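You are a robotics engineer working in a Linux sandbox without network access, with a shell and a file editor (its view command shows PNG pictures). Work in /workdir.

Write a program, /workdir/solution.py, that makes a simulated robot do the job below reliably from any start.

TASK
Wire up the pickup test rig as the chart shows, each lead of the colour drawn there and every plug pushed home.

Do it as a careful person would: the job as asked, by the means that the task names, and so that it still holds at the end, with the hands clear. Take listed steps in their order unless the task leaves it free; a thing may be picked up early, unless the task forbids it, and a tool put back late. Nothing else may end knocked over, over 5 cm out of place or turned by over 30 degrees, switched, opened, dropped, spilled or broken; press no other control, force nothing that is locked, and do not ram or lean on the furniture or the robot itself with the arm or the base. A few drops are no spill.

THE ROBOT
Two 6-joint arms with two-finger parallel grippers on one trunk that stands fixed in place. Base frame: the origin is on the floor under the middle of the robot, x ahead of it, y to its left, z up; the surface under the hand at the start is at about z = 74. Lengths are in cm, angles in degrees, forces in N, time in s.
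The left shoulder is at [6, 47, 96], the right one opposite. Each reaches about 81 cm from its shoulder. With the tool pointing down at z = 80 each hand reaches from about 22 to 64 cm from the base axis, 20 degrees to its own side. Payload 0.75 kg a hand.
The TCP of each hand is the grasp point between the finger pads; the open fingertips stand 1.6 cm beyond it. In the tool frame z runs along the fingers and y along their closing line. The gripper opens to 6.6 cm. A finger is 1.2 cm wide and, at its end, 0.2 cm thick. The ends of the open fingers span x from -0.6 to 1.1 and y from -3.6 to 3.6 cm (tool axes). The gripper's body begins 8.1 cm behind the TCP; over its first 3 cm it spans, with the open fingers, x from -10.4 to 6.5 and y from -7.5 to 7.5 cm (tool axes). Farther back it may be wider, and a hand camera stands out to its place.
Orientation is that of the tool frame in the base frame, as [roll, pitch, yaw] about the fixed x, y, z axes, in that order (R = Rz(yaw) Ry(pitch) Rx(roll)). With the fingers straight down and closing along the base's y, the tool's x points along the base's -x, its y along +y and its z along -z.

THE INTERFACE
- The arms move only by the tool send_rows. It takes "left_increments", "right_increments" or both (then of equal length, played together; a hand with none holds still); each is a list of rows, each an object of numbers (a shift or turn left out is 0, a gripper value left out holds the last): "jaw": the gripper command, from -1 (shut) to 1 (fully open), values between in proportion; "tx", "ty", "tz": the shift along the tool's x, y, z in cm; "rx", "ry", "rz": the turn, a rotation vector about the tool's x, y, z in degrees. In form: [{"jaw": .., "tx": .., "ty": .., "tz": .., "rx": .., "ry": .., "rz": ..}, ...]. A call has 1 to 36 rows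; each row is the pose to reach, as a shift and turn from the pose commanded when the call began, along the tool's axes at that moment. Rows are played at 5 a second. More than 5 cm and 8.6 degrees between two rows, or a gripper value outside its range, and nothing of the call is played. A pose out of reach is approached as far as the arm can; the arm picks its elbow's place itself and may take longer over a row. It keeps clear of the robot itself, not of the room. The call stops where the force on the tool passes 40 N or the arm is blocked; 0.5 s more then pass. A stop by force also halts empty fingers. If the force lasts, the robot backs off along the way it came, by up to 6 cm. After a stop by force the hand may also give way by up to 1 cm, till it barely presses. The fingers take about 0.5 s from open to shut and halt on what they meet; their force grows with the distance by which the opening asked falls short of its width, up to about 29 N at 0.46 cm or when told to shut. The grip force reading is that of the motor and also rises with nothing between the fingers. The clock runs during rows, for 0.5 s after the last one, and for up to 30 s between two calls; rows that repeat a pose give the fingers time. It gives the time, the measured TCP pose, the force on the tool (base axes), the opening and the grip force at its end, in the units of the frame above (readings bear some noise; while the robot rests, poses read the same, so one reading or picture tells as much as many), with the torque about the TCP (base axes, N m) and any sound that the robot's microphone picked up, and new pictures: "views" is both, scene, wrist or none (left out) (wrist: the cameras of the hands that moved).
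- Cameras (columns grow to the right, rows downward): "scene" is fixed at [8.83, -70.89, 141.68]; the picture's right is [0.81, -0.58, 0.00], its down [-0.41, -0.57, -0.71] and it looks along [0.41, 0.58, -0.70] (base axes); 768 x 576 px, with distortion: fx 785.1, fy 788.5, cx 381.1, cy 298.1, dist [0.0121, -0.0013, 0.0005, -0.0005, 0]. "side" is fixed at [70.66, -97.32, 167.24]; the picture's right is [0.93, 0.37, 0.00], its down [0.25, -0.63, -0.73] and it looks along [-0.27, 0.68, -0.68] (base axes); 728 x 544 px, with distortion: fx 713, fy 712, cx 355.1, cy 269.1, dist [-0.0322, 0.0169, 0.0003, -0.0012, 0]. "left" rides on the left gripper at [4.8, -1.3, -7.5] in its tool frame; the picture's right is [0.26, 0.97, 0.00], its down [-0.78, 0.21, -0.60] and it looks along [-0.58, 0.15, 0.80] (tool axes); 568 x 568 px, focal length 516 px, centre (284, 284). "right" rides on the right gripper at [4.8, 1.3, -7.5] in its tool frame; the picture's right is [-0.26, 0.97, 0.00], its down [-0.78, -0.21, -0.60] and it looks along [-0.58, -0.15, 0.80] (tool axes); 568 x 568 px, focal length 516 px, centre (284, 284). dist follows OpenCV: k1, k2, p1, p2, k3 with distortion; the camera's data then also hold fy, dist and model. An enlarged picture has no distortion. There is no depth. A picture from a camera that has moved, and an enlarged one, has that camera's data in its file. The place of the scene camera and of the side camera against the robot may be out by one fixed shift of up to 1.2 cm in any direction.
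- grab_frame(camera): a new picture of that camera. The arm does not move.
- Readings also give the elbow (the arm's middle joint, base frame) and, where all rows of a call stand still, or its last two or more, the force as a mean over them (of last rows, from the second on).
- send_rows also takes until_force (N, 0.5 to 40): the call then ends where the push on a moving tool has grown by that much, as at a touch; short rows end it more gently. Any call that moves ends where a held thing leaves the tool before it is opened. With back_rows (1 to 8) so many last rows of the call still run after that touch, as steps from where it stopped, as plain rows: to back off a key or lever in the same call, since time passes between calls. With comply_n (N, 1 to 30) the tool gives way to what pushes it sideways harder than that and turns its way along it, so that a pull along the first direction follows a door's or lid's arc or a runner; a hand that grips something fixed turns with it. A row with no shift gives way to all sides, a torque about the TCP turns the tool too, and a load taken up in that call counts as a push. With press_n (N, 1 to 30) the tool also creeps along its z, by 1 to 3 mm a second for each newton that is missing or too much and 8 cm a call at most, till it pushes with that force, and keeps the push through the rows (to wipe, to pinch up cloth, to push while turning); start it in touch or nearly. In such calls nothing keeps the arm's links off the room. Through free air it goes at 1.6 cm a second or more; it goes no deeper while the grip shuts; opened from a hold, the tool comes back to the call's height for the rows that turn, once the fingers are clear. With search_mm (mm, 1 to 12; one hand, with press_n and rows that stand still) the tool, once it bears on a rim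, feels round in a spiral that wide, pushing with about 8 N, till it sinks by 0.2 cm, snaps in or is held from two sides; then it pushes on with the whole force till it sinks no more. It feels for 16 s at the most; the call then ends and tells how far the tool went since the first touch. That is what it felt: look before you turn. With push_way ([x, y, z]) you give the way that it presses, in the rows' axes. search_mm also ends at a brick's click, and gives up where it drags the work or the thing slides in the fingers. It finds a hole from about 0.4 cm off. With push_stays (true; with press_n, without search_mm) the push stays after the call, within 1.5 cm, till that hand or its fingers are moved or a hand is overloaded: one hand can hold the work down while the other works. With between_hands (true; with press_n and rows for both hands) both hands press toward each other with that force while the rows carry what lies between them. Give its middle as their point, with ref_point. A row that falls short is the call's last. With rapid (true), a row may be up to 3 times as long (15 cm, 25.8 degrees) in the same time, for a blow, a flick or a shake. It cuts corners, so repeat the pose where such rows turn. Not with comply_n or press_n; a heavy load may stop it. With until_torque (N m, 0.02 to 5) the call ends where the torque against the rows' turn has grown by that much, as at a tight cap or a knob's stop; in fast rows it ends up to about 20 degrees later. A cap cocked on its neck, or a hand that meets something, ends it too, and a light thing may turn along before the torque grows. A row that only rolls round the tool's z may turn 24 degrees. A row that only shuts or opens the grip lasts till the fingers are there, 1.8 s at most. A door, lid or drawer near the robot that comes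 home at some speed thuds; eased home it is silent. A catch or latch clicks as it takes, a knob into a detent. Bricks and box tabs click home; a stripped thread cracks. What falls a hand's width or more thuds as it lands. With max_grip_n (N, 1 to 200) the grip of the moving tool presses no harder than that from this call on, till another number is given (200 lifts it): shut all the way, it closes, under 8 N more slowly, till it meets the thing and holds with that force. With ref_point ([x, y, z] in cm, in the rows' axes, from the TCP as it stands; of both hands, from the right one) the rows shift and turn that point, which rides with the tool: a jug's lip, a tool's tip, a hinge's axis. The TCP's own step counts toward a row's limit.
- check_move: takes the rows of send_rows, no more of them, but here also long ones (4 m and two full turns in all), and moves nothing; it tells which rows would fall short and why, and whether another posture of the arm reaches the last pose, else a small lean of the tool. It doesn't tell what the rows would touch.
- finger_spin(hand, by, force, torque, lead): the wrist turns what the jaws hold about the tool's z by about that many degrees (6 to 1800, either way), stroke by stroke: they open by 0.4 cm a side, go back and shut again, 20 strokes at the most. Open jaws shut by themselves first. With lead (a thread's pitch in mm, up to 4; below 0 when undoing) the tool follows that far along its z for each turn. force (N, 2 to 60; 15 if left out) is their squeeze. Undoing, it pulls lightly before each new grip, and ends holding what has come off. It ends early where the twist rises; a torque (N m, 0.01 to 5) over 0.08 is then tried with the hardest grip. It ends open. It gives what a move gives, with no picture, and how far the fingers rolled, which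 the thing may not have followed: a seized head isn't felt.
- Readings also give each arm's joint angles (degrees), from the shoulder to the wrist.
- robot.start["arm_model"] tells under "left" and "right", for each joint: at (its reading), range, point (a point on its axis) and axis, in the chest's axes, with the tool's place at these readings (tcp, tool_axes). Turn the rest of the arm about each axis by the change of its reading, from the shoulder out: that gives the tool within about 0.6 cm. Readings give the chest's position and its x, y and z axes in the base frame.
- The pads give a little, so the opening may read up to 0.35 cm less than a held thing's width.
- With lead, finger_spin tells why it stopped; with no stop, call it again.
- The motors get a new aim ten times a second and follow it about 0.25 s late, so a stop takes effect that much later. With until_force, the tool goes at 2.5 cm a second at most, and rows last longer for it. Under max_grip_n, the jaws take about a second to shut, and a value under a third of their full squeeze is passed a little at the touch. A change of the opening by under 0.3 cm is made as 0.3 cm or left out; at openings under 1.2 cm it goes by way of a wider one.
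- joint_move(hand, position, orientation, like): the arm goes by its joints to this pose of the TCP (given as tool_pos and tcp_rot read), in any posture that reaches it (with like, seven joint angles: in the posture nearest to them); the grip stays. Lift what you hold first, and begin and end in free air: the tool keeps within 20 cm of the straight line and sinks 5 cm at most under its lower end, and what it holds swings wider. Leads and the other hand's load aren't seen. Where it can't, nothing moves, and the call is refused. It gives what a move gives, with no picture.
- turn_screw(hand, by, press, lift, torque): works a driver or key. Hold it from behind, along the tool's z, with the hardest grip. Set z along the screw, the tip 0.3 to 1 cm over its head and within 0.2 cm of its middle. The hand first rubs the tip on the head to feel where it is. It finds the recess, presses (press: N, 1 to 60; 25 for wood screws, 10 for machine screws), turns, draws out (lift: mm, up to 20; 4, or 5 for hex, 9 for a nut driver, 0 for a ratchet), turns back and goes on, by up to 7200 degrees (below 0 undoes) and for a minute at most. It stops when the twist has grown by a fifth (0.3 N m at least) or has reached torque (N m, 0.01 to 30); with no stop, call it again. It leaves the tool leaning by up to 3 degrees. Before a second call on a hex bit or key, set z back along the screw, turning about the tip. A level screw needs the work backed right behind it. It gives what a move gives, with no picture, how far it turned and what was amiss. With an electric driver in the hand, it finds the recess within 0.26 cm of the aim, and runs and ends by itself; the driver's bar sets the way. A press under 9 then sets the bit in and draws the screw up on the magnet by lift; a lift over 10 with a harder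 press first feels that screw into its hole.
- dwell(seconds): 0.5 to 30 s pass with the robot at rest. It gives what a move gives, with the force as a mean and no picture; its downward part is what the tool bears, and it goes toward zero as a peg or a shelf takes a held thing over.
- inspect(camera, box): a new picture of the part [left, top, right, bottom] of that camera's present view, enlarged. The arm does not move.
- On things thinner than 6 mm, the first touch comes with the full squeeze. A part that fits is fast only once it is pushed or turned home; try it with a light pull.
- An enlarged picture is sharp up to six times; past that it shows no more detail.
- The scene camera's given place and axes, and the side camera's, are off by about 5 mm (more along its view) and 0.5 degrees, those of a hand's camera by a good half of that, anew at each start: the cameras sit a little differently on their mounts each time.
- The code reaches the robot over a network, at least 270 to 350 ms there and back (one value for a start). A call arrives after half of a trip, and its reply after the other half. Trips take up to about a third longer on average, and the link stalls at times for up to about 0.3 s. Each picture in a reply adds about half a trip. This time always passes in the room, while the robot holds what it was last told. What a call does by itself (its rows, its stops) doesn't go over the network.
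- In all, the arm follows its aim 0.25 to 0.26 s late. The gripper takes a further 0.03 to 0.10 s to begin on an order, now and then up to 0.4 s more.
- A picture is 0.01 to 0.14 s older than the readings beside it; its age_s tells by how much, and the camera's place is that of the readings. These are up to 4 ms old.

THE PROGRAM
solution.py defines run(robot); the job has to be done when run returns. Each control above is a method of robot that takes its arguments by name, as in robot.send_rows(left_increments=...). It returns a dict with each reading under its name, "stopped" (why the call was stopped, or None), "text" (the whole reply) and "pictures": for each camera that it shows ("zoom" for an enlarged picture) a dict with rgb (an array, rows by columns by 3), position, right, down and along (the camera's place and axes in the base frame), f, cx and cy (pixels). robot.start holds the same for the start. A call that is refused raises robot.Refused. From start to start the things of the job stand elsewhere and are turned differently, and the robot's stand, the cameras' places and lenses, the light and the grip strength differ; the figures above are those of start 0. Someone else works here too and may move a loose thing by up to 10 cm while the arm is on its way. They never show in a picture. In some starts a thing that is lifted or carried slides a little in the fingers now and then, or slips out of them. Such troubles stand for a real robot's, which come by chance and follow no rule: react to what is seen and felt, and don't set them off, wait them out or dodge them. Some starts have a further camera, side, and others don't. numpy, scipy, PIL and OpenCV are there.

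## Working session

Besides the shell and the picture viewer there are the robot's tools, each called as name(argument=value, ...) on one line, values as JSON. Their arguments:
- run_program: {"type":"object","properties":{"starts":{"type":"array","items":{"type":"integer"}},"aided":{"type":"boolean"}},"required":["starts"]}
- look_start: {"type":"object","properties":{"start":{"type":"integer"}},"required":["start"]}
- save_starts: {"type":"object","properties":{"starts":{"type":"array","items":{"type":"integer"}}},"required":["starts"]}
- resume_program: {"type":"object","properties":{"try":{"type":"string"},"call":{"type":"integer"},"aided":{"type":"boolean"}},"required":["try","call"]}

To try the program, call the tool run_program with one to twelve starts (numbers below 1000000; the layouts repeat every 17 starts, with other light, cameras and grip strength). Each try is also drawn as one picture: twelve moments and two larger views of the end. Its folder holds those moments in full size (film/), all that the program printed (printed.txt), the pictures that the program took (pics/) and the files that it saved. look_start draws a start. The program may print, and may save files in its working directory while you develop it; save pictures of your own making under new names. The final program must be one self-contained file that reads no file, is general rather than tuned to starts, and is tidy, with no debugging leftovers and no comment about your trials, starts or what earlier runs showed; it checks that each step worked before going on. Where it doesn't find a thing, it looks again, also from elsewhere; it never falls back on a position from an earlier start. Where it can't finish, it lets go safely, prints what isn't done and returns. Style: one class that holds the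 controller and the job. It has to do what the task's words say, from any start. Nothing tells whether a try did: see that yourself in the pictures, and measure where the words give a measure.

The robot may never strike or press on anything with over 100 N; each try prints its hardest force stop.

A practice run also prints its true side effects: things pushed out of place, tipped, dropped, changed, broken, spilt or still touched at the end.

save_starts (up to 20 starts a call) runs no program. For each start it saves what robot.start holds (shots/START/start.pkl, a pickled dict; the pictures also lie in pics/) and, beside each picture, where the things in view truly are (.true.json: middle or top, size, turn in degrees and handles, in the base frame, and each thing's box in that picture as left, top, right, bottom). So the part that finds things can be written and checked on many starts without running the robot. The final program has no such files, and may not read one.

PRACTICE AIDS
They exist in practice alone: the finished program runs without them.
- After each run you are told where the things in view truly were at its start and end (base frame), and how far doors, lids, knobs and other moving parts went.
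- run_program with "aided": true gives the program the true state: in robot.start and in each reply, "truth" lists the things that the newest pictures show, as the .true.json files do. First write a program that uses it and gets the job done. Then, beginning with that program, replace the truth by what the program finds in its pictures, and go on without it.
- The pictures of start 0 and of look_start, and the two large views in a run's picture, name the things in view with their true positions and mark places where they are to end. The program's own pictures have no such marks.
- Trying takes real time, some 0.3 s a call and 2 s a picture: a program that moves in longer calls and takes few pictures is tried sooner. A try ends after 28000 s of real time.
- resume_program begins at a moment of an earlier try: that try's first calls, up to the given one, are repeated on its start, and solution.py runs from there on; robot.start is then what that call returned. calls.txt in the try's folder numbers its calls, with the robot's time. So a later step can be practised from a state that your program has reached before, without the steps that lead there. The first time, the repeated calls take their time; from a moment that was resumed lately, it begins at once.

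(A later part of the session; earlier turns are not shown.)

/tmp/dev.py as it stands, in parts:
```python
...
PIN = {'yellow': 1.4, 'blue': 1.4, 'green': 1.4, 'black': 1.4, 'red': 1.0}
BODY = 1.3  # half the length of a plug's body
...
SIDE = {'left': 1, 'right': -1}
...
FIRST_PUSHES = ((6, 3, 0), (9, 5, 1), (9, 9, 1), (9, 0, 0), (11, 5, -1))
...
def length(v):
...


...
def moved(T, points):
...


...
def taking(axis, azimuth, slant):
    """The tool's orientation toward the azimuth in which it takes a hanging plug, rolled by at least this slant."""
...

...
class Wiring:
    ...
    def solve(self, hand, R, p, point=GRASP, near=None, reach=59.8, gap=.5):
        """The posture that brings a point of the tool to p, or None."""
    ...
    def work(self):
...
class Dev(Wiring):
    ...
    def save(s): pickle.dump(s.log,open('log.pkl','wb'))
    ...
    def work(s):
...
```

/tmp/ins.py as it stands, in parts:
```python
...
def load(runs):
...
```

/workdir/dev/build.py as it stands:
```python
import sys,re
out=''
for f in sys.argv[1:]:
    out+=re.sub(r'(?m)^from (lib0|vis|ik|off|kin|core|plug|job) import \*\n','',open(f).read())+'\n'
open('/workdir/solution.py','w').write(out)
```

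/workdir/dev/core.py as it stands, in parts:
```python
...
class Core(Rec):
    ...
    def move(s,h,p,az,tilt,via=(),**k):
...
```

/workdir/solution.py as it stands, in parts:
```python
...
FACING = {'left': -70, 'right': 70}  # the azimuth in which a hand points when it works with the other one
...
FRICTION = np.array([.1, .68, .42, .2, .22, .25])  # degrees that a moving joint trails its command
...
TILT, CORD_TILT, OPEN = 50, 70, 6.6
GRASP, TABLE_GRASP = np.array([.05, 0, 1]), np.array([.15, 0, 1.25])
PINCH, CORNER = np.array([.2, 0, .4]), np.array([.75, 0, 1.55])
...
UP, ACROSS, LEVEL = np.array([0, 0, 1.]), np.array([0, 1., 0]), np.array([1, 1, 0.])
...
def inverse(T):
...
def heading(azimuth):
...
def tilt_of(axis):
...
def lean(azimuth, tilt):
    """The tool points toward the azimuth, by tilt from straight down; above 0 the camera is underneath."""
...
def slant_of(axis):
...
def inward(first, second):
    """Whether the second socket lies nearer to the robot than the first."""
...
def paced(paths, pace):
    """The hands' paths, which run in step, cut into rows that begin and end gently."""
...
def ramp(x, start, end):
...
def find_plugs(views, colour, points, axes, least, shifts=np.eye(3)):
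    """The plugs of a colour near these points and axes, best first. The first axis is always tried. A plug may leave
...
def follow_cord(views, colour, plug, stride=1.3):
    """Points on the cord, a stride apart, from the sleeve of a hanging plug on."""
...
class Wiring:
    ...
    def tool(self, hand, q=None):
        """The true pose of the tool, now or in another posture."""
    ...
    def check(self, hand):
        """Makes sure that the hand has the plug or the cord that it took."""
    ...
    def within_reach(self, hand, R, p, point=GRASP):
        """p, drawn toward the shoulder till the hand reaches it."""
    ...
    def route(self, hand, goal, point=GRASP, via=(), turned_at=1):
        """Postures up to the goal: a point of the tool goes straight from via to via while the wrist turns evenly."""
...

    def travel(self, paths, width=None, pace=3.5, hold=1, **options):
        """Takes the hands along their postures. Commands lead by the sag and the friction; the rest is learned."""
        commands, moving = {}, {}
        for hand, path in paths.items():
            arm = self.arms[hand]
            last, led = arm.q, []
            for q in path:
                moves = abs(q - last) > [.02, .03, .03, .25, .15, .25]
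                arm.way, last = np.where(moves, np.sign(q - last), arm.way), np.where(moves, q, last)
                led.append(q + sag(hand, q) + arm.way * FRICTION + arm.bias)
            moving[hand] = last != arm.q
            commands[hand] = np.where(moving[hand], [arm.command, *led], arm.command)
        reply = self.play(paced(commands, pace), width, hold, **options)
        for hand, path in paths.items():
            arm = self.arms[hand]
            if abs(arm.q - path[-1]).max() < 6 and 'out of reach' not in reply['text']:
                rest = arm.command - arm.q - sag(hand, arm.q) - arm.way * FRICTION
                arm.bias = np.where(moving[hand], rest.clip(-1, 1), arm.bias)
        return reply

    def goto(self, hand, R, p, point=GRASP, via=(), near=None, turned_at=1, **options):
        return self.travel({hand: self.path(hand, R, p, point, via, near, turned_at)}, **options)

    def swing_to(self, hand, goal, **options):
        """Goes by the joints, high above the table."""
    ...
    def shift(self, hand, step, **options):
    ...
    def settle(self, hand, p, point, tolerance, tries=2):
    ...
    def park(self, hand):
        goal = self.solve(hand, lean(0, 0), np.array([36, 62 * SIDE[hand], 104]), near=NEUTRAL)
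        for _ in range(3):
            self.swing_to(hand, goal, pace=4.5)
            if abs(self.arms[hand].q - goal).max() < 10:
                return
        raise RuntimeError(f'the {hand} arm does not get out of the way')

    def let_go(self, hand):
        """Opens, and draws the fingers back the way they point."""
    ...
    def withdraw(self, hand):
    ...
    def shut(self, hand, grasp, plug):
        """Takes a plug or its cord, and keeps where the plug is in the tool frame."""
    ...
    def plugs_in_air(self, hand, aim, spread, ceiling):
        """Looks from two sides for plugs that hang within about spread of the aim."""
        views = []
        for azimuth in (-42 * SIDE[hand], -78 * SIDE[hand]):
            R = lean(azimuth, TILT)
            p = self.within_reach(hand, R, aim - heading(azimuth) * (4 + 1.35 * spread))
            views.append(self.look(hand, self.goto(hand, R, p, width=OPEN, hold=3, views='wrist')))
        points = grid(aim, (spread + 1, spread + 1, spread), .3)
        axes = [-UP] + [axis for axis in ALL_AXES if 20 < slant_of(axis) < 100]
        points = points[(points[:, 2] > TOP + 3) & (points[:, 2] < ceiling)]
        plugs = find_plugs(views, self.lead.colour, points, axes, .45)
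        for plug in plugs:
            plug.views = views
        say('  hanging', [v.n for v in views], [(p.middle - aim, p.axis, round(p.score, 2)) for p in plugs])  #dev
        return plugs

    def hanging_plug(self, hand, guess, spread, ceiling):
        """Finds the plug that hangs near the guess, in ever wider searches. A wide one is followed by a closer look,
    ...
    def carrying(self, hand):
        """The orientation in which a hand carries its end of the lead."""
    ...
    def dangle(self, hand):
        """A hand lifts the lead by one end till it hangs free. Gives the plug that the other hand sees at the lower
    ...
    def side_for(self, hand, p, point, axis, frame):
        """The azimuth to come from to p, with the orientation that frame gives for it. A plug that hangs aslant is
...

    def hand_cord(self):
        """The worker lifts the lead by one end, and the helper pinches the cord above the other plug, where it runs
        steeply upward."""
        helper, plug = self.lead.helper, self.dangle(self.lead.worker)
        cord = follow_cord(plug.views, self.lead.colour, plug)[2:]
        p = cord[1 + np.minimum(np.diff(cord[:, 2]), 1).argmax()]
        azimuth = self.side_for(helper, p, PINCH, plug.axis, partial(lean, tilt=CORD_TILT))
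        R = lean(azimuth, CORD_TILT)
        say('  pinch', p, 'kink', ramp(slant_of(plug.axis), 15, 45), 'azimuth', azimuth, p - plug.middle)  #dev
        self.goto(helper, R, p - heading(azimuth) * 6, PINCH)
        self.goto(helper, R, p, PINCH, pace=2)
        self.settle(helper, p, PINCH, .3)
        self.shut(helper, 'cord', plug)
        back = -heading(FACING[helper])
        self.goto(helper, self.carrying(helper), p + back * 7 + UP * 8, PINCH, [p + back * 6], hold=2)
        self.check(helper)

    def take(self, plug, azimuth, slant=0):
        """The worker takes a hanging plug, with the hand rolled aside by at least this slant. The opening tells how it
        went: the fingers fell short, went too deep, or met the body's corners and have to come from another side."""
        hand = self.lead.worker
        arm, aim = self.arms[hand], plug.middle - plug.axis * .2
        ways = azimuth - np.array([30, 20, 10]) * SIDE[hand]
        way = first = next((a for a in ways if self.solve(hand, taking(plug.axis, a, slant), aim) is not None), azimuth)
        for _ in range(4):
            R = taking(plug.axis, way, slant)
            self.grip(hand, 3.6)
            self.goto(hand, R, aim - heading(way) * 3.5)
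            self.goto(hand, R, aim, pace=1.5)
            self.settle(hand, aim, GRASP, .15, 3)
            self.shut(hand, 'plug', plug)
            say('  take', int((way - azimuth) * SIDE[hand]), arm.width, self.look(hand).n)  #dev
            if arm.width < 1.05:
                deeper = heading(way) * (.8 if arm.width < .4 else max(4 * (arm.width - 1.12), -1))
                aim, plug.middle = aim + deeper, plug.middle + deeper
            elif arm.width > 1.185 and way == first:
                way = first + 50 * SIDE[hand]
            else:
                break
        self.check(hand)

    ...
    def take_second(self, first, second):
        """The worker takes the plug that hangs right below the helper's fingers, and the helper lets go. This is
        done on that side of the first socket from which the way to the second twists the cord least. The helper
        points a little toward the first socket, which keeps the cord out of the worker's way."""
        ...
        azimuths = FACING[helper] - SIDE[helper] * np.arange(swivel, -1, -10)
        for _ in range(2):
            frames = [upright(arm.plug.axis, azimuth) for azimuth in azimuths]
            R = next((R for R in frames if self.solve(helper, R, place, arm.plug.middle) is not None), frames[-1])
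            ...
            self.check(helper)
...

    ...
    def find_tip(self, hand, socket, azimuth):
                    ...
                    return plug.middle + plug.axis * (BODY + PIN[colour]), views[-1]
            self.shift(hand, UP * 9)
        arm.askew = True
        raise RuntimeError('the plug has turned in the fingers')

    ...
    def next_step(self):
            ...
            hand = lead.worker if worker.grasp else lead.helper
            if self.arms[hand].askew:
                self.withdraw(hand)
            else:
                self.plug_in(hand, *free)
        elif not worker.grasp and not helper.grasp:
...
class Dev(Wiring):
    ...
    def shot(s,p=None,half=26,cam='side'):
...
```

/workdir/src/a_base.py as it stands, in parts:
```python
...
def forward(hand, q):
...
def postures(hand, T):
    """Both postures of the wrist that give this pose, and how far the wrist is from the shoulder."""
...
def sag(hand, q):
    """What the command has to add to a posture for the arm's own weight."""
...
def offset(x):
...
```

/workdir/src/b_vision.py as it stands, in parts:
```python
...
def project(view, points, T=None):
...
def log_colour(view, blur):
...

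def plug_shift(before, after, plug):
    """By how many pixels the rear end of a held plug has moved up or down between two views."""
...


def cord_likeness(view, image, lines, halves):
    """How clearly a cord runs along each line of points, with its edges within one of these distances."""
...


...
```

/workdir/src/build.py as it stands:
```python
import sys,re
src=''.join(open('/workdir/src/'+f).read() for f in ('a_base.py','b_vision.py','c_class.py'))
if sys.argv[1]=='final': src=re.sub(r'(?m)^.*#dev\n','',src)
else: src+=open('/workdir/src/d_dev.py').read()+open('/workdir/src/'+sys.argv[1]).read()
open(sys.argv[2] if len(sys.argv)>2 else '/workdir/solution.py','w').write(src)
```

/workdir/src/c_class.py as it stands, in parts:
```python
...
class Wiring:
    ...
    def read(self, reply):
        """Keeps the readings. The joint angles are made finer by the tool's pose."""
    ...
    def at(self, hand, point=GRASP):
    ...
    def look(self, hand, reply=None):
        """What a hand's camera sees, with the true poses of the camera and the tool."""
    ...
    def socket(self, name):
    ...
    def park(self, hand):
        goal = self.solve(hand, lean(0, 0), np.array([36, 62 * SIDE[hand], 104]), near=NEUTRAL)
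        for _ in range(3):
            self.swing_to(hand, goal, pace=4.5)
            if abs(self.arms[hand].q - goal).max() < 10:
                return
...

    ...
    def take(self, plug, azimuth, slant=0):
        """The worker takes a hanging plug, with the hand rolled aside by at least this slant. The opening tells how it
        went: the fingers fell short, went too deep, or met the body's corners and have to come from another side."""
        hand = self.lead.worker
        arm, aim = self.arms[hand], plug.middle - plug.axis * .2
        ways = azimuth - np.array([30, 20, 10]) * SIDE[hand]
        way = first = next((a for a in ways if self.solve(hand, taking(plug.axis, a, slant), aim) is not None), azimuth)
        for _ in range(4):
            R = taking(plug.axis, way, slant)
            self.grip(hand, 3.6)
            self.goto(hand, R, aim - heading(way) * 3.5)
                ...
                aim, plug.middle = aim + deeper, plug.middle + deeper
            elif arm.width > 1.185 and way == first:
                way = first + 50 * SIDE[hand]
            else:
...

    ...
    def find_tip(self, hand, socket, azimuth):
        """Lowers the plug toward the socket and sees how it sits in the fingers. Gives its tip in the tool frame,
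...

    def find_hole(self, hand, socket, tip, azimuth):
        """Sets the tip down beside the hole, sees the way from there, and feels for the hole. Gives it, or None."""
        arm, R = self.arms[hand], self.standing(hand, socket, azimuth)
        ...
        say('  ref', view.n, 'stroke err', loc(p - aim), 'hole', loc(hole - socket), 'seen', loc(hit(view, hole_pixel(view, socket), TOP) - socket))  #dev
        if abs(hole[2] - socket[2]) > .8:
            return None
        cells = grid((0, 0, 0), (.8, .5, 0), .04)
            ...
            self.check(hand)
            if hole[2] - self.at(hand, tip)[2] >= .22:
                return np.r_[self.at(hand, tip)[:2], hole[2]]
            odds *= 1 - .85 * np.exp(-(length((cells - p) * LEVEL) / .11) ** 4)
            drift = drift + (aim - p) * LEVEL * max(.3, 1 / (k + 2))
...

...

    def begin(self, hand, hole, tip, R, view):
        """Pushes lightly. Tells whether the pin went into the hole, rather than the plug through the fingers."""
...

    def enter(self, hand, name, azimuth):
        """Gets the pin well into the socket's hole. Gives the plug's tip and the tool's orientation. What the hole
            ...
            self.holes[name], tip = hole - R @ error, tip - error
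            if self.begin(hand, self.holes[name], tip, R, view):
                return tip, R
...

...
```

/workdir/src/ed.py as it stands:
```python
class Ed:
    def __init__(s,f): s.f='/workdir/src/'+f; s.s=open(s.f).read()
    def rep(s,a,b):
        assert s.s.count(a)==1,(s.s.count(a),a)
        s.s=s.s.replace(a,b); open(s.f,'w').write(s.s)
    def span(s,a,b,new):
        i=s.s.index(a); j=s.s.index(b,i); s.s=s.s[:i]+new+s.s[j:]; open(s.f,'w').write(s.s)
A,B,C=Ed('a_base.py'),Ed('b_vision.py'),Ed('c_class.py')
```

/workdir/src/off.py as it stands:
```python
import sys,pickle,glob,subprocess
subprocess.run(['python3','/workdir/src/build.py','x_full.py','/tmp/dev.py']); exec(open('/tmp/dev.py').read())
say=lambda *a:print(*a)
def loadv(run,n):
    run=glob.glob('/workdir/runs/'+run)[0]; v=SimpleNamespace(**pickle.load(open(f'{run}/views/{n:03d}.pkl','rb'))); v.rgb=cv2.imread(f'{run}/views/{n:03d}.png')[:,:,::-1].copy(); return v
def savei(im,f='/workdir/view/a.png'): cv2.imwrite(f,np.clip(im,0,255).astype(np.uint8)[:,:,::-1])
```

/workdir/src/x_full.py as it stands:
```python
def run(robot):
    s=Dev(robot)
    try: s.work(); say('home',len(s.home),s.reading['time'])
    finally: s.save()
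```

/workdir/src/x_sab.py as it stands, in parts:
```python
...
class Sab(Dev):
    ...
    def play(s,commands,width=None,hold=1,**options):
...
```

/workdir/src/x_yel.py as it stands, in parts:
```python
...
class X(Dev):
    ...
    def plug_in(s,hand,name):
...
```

```bash
cd /workdir/src; cp c_class.py old/c_class_045.py; cp b_vision.py old/b_vision_045.py; python3 - <<'E'
from ed import *
# 1 retake rule
C.rep('''        went: the fingers fell short, went too deep, or met the body's corners and have to come from another side."""''',
'''        went: the fingers fell short, went too deep, or missed the body's corners, by which it is held best."""''')
C.rep('''            elif arm.width > 1.185 and way == first:
                way = first + 50 * SIDE[hand]''','''            elif arm.width < 1.155 and way == first:
                way = first + 45 * SIDE[hand]''')
# 2 slip
B.span('def plug_shift','def cord_likeness','''def plug_slip(before, after, plug):
    """How far a held plug has slid through the fingers between two views, by the rear end of its body."""
    rear, near = project(before, moved(before.tool, plug.middle - plug.axis * [[BODY], [BODY - .1]]))
    template, window = (cv2.getRectSubPix(log_colour(view, 1), size, tuple(rear))
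                        for view, size in ((before, (44, 28)), (after, (64, 88))))
    pixels = cv2.matchTemplate(window, template, cv2.TM_CCOEFF_NORMED).max(1).argmax() - 30
    return abs(pixels) * .1 / length(near - rear)


''')
C.rep('''    def find_hole(self, hand, socket, tip, azimuth):
        """Sets the tip down beside the hole, sees the way from there, and feels for the hole. Gives it, or None."""''',
'''    def find_hole(self, hand, socket, tip, azimuth, before):
        """Sets the tip down beside the hole, sees the way from there, and feels for the hole. Gives the hole, or None
        if it is not found or the plug has slid since the view before."""''')
C.rep('''        if abs(hole[2] - socket[2]) > .8:
            return None''','''        say('   slip', plug_slip(before, view, arm.plug))  #dev
        if abs(hole[2] - socket[2]) > .8 or plug_slip(before, view, arm.plug) > .06:
            return None''')
C.rep('''            if hole[2] - self.at(hand, tip)[2] >= .22:
                return np.r_[self.at(hand, tip)[:2], hole[2]]
''','''            slip = plug_slip(view, self.look(hand), arm.plug)
            say('   slip', slip, self.nview)  #dev
            if hole[2] - self.at(hand, tip)[2] - slip >= .2:
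                return np.r_[self.at(hand, tip)[:2], hole[2] - slip]
            if slip > .06:
                break
''')
C.span('    def begin(','    def enter(','''    def begin(self, hand, hole, tip, R):
        """Pushes lightly. Tells whether the pin went into the hole, rather than the plug through the fingers."""
        before = self.look(hand)
        for push in FIRST_PUSHES:
            after = self.look(hand, self.push(hand, hole, tip, R, *push, views='wrist'))
            slip = plug_slip(before, after, self.arms[hand].plug)
            say('   shift', int(round(slip / .018)), self.nview)  #dev
            if self.snapped or hole[2] - self.at(hand, tip)[2] - slip > PIN[self.lead.colour] - .8:
                return True
            if slip > .15:
                break
        return False

''')
C.rep('''        for _ in range(3):
            tip, view = self.find_tip(hand, socket, azimuth)
            hole = self.find_hole(hand, socket, tip, azimuth)''','''        for _ in range(4):
            tip, view = self.find_tip(hand, socket, azimuth)
            hole = self.find_hole(hand, socket, tip, azimuth, view)''')
C.rep('if self.begin(hand, self.holes[name], tip, R, view):','if self.begin(hand, self.holes[name], tip, R):')
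E
python3 - <<'E'
exec(open('/workdir/src/off.py').read())
v=loadv('045_start45',112)
for t in (50,):
  ax=np.array([np.sin(np.radians(t)),0,np.cos(np.radians(t))]); m=np.array([.2,0,1.1])
  r,n=project(v,moved(v.tool,m-ax*np.array([[BODY],[BODY-.1]]))); print(r,n,.1/length(n-r))
E
```

```text
[262.16 287.1 ] [263.22 281.9 ] 0.018843029667228076
```

```bash
cd /workdir; cat > /tmp/sl.py <<'E'
import re,glob,numpy as np,sys
R=[]
for d in sorted(sum((glob.glob(f'runs/{r}_start*') for r in sys.argv[1:]),[])):
    L=open(d+'/say.txt').read().split('\n'); st=''
    for i,l in enumerate(L):
        if l.startswith(' step'): st=l
        if l.startswith('  hanging'):
            m=re.search(r'\(\[([^]]*)\], \[([^]]*)\], ([\d.]+)\)',l)
            if m:
                ax=np.array(m[2].split(','),float); kind='second' if ("'] [] None cord" in st) else 'other'
                R.append((d[5:],kind,np.degrees(np.arccos(-ax[2]/np.linalg.norm(ax))),float(m[3]),L[i+1].split()[0],np.linalg.norm(np.array(m[1].split(','),float))))
for k in('second','other'):
    s=[r for r in R if r[1]==k]; print(k,len(s),'score',np.histogram([r[3] for r in s],[0,.48,.5,.52,.55,.58,.6,1])[0],'slant',np.histogram([r[2] for r in s],[0,10,18,25,35,45,60,180])[0])
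    for r in s:
        if r[3]<.56 or (r[2]>40): print('  ',r[0],'%.0f'%r[2],r[3],r[4],'%.1f'%r[5])
E
python3 /tmp/sl.py 041 042 043 044 045
```

```text
second 329 score [  0   1   0   0   0   0 328] slant [286  26  13   4   0   0   0]
   045_start47 29 0.48 TEXT 5.0
other 649 score [  0   2   1   2   1   1 642] slant [597   6  19  14   4   5   4]
   043_start21 51 0.5 hanging 2.2
   043_start38 3 0.53 hanging 3.4
   043_start49 75 0.49 hanging 15.1
   043_start55 7 0.55 hanging 2.1
   044_start58 55 0.71 hanging 2.5
   044_start58 55 0.7 take 0.0
   044_start58 55 0.7 hanging 1.6
   044_start58 52 0.72 take 0.1
   045_start49 78 0.48 hanging 15.0
   045_start49 68 0.62 hanging 6.9
   045_start49 66 0.65 take 0.5
   045_start68 16 0.52 hanging 1.7
```

```bash
cd /workdir; cat > /tmp/sing.py <<'E'
import glob,pickle,re,sys
exec(open('/workdir/src/a_base.py').read())
np.set_printoptions(precision=1,suppress=True,linewidth=200)
ok=[]
for d in sorted(sum((glob.glob(f'runs/{r}_start*') for r in sys.argv[1:]),[])):
    log=pickle.load(open(d+'/log.pkl','rb')); prev=None
    for i,(n,k,o) in enumerate(log):
        if n=='send_rows' and prev is not None:
          for h in SIDE:
            rows=k.get(h+'_increments')
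            if not rows: continue
            q0=np.delete(prev[h+'_joint angles'],2); q1=np.delete(o[h+'_joint angles'],2)
            cut='out of reach' in o['text'] and h+' hand out' in o['text']
            if not cut and (q0[4]*q1[4]>0 or o['stopped']): continue
            T0=forward(h,q0+sag(h,q0)); q=q0; Q=[]
            for r in rows:
                T=T0@offset(np.array([r[a] for a in('rx','ry','rz','tx','ty','tz')]))
                q=min(postures(h,T)[0],key=lambda x:abs(x-q).sum()); Q.append(q)
            Q=np.array(Q)
            if cut:
                j=int(re.search(r'row (\d+)',[l for l in o['text'].split('\n') if 'out of reach' in l][0])[1])-1
                print(d[5:],i,'q5',Q[max(j-2,0):j+2,4],'q4',Q[max(j-2,0):j+2,3],'at',min(j,2),'end',q1[3:5])
            else: ok.append(abs(Q[:,4]).min())
        if 'time' in o: prev=o
print(len(ok),np.histogram(ok,[0,.5,1,1.5,2,3,4,6,20])[0])
print([l for l in o['text'].split('\n')][:1])
E
python3 /tmp/sing.py 043 044 045; grep -h "out of reach" runs/044_start59/say.txt | head -2; python3 - <<'E'
import pickle
log=pickle.load(open('/workdir/runs/044_start59/log.pkl','rb'))
print([l for l in log[425][2]['text'].split('\n') if 'reach' in l])
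E
```

```text
043_start21 180 q5 [-14.1  -4.8   4.5  13.8] q4 [124.  111.4 103.3  90.7] at 2 end [117.5  -0.7]
043_start38 212 q5 [ 14.8   4.2  -6.  -15.3] q4 [101.3 109.8 120.3 128.1] at 2 end [97.5  0.9]
043_start38 325 q5 [-4.5 -0.6  8.  16.2] q4 [ 89.7 141.7  78.   79.1] at 2 end [84.7 -0.1]
043_start46 497 q5 [-7.9 -0.7  7.1 14.7] q4 [132.3 159.4 103.7  94.6] at 2 end [129.7  -0.6]
044_start47 556 q5 [-17.6  -6.6   3.6  12.6] q4 [84.4 76.6 63.  58.1] at 2 end [82.5 -1.4]
044_start48 477 q5 [-14.4  -5.    4.5  13.9] q4 [108.8 101.   79.8  72.4] at 2 end [103.3  -1.2]
044_start59 425 q5 [-16.4  -8.    1.    9.2] q4 [ 90.9  80.7 126.   75.3] at 2 end [70.6 -1.3]
044_start59 426 q5 [3.  7.2] q4 [67.8 64.6] at 0 end [69.3 -0.7]
044_start61 119 q5 [76.5 76.4 76.4 76.4] q4 [44.9 44.8 44.8 44.8] at 2 end [45.2 75.2]
044_start61 549 q5 [ 9.1  3.3 -2.8 -6.6] q4 [41.2 43.6  8.4 13.6] at 2 end [47.8  1.6]
044_start68 589 q5 [16.8  8.  -1.4 -6.9] q4 [67.9 68.7  7.9 46.1] at 2 end [73.6  1.8]
045_start47 528 q5 [-6.6 -3.6  3.1  9.7] q4 [29.5 32.  38.5 44. ] at 2 end [21.7 -0.6]
932 [125 171 120 125 197 128  66   0]
['time: 1703.7']
   TEXT ["left hand out of reach, approached as far as the arm can: row 4 (row 4: the arm can't take that pose from this"]
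   TEXT ["left hand out of reach, approached as far as the arm can: row 1 (row 1: the arm can't take that pose from this"]
["left hand out of reach, approached as far as the arm can: row 4 (row 4: the arm can't take that pose from this posture; short by 0.8 cm and 0.0 degrees)"]
```

```bash
cd /workdir/src; python3 - <<'E'
from ed import *
C.rep('''            if self.snapped or hole[2] - self.at(hand, tip)[2] - slip > PIN[self.lead.colour] - .8:
                return True
            if slip > .15:
                break
''','''            if slip > .15 and not self.snapped:
                break
            if self.snapped or hole[2] - self.at(hand, tip)[2] > PIN[self.lead.colour] - .8:
                return True
''')
C.span('    def travel(','    def goto(','''    def commands_for(self, hand, path):
        """The commands for a hand's postures, which lead them by the sag and the friction, and which joints move."""
        arm = self.arms[hand]
        last, led = arm.q, []
        for q in path:
            moves = abs(q - last) > [.02, .03, .03, .25, .15, .25]
            arm.way, last = np.where(moves, np.sign(q - last), arm.way), np.where(moves, q, last)
            led.append(q + sag(hand, q) + arm.way * FRICTION + arm.bias)
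        arm.moving = last != arm.q
        return np.where(arm.moving, [arm.command, *led], arm.command)

    def rest_of(self, hand, path):
        """The way on along a path from where the hand is."""
        reached = abs(np.array(path) - self.arms[hand].q)[:, :3].sum(1).argmin()
        return self.route(hand, path[-1], via=[moved(self.tool(hand, q), GRASP) for q in path[reached + 1:-1]])

    def travel(self, paths, width=None, pace=3.5, hold=1, **options):
        """Takes the hands along their postures, and learns what the commands were off by. An arm that gets stuck,
        as it may where its wrist is straight, goes on from there."""
        for _ in range(4):
            commands = {hand: self.commands_for(hand, path) for hand, path in paths.items()}
            reply = self.play(paced(commands, pace), width, hold, **options)
            if 'out of reach' not in reply['text']:
                break
            paths = {hand: self.rest_of(hand, path) for hand, path in paths.items()}
        for hand, path in paths.items():
            arm = self.arms[hand]
            if abs(arm.q - path[-1]).max() < 6 and 'out of reach' not in reply['text']:
                rest = arm.command - arm.q - sag(hand, arm.q) - arm.way * FRICTION
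                arm.bias = np.where(arm.moving, rest.clip(-1, 1), arm.bias)
        return reply

''')
C.rep('''        for _ in range(3):
            self.swing_to(hand, goal, pace=4.5)
            if abs(self.arms[hand].q - goal).max() < 10:
                return
        raise RuntimeError(f'the {hand} arm does not get out of the way')''','''        self.swing_to(hand, goal, pace=4.5)
        if abs(self.arms[hand].q - goal).max() > 10:
            raise RuntimeError(f'the {hand} arm does not get out of the way')''')
C.rep("plugs = find_plugs(views, self.lead.colour, points, axes, .45)","plugs = find_plugs(views, self.lead.colour, points, axes, .45 if spread > 3 else .54)")
C.span('    def hand_cord(','    def take(','''    def pinch(self, plug, p, azimuth):
        """The helper comes from this side and pinches the cord at p, above the plug."""
        helper, R = self.lead.helper, lean(azimuth, CORD_TILT)
        say('  pinch', p, 'kink', ramp(slant_of(plug.axis), 15, 45), 'azimuth', azimuth, p - plug.middle)  #dev
        self.goto(helper, R, p - heading(azimuth) * 6, PINCH)
        self.goto(helper, R, p, PINCH, pace=2)
        self.settle(helper, p, PINCH, .3)
        self.shut(helper, 'cord', plug)

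    def hand_cord(self):
        """The worker lifts the lead by one end, and the helper pinches the cord above the other plug, where it runs
        steeply upward."""
        helper, plug = self.lead.helper, self.dangle(self.lead.worker)
        cord = follow_cord(plug.views, self.lead.colour, plug)[2:]
        p, back = cord[1 + np.minimum(np.diff(cord[:, 2]), 1).argmax()], -heading(FACING[helper])
        self.pinch(plug, p, self.side_for(helper, p, PINCH, plug.axis, partial(lean, tilt=CORD_TILT)))
        self.goto(helper, self.carrying(helper), p + back * 7 + UP * 8, PINCH, [p + back * 6], hold=2)
        self.check(helper)

    def meeting(self, first, second):
        """Where the second plug changes hands: on that side of the first socket from which the way to the second
        twists the cord least."""
        return self.socket(first) + (-7 if inward(first, second) else 8, 0, 13)

    def hand_back(self, first, second):
        """The worker, which has the second plug askew, holds it up for the helper to pinch its cord, and lets go."""
        worker, helper, held = self.lead.worker, self.lead.helper, self.arms[self.lead.worker].plug
        R = lean(FACING[worker], np.clip(tilt_of(held.axis), 40, 80))
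        p = self.within_reach(worker, R, self.meeting(first, second), held.middle)
        self.goto(worker, R, p, held.middle, [self.at(worker, held.middle) * LEVEL + UP * p[2]])
        self.check(worker)
        plug = self.hanging_plug(helper, p, 3, p[2] + 3)
        say('  back', moved(inverse(self.tool(worker)), plug.middle) - held.middle, tilt_of(plug.axis @ self.tool(worker)[:3, :3]), tilt_of(held.axis))  #dev
        self.pinch(plug, follow_cord(plug.views, self.lead.colour, plug)[2], FACING[helper])
        self.shot(p, 16)  #dev
        self.check(helper)
        self.let_go(worker)

''')
C.span('''        """The worker takes the plug that hangs right below''','''        for _ in range(2):
            frames''','''        """The worker takes the plug that hangs right below the helper's fingers, and the helper lets go. The helper
        points a little toward the first socket, which keeps the cord out of the worker's way."""
        worker, helper, arm = self.lead.worker, self.lead.helper, self.arms[self.lead.helper]
        place = self.meeting(first, second)
        azimuths = FACING[helper] - SIDE[helper] * np.arange(0 if inward(first, second) else 40, -1, -10)
''')
C.rep('''            if self.arms[hand].askew:
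                self.withdraw(hand)
            else:
                self.plug_in(hand, *free)''','''            if not self.arms[hand].askew:
                self.plug_in(hand, *free)
            elif hand == lead.worker:
                self.hand_back(*taken, *free)
            else:
                self.withdraw(hand)''')
C.rep('''            self.shift(hand, UP * 9)
        arm.askew = True''','''            self.shift(hand, UP * 9)
        arm.plug, arm.askew = plug, True''')
E
cat x_sab.py x_yel.py; python3 build.py x_full.py; cd ..; python3 -c "import ast;ast.parse(open('solution.py').read())"
```

```text
import inspect, random
class Sab(Dev):
    KINDS='ABCDEF'; SHARE=.4
    def wire(s,*a):
        s.armed=s.rng.choice(s.KINDS) if s.rng.random()<s.SHARE else None
        return Dev.wire(s,*a)
    def play(s,commands,width=None,hold=1,**options):
        n=len(next(iter(commands.values()))); victim=None
        if getattr(s,'armed',None) and n>3:
            st=[f.function for f in inspect.stack(0)[1:6]]; L=s.lead; taken=any(x in s.holes for x in L.sockets); k=s.armed
            if k=='A' and st[:3]==['travel','goto','dangle']: victim=next(iter(commands))
            if k in 'BC' and st[:2]==['travel','carry'] and not taken: victim=L.worker if k=='B' else L.helper
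            if k=='D' and st[:3]==['travel','goto','take_second'] and taken and L.helper in commands: victim=L.helper
            if k=='E' and st[:2]==['travel','carry'] and taken: victim=L.worker
            if k=='F' and st[:3]==['travel','shift','pick']: victim=next(iter(commands))
        if victim and s.arms[victim].grasp:
            k=max(1,int(s.rng.uniform(.2,.95)*n)); say('SABOTAGE',s.armed,victim,k,n,'call',s.calls); s.armed=None
            Dev.play(s,{h:p[:k] for h,p in commands.items()},width,0)
            s.grip(victim,3.5); s.grip(victim,3.5); s.grip(victim,0)
            if s.arms[victim].grasp=='plug' or s.rng.random()<.5: raise RuntimeError('let go on purpose')
            commands={h:p[k:] for h,p in commands.items()}
        return Dev.play(s,commands,width,hold,**options)
def run(robot):
    s=Sab(robot); s.rng=random.Random(int(sum(robot.start['left_tool_pos'])*100)+SEED)
    try: s.work(); say('home',len(s.home),s.reading['time'])
    finally: s.save()
SEED=1
FULL=list(CHART)
class X(Dev):
    def check_rig(s): s.home=set(SOCKETS)
    def plug_in(s,hand,name):
        s.shot(); Dev.plug_in(s,hand,name)
    def wire(s,colour,first,second,side):
        s.force=s.both and Dev.approaches(s,OTHER[side],first) and Dev.approaches(s,OTHER[side],second)
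        s.side=side; s.choosing=True
        Dev.wire(s,colour,first,second,side)
    def resumed(s): s.choosing=False
    def approaches(s,hand,name):
        if s.choosing and s.force and hand==s.side: return {}
        return Dev.approaches(s,hand,name)
def run(robot):
    s=X(robot); n=int(re.search(r'start(\d+)',os.getcwd()).group(1)); s.both=n%17!=2
    CHART[:]=FULL[:1] if n%17==2 else [FULL[k] for k in (0,3,4)]
    try: s.work(); say('home',len(s.home),s.reading['time'])
    finally: s.save()
```

```bash
cd /workdir/src; python3 - <<'E'
from ed import *
C.rep('''        ways = azimuth - np.array([30, 20, 10]) * SIDE[hand]
        way = first = next((a for a in ways if self.solve(hand, taking(plug.axis, a, slant), aim) is not None), azimuth)
''','''        ways = [way for way in azimuth + np.arange(-30, 21, 5) * SIDE[hand]
                if self.solve(hand, taking(plug.axis, way, slant), aim, reach=59.5) is not None] or [azimuth]
        way, other = ways[0], ways[:10][-1]
''')
C.rep('''            elif arm.width < 1.155 and way == first:
                way = first + 45 * SIDE[hand]''','''            elif arm.width < 1.155 and abs(other - way) > 25:
                way = other''')
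E
cat > x_back.py <<'E'
import random
class X(Dev):
    def wire(s,*a):
        s.armed=s.rng.random()<.3
        return Dev.wire(s,*a)
    def find_tip(s,hand,socket,azimuth):
        r=Dev.find_tip(s,hand,socket,azimuth)
        if s.armed and hand==s.lead.worker and any(x in s.home for x in s.lead.sockets):
            s.armed=False; s.shift(hand,UP*9); s.arms[hand].askew=True; s.fails-=1; say('SABOTAGE','H'); raise RuntimeError('askew on purpose')
        return r
def run(robot):
    s=X(robot); s.rng=random.Random(int(sum(robot.start['left_tool_pos'])*100))
    try: s.work(); say('home',len(s.home),s.reading['time'])
    finally: s.save()
E
python3 build.py x_back.py
```

```text
(no output)
```

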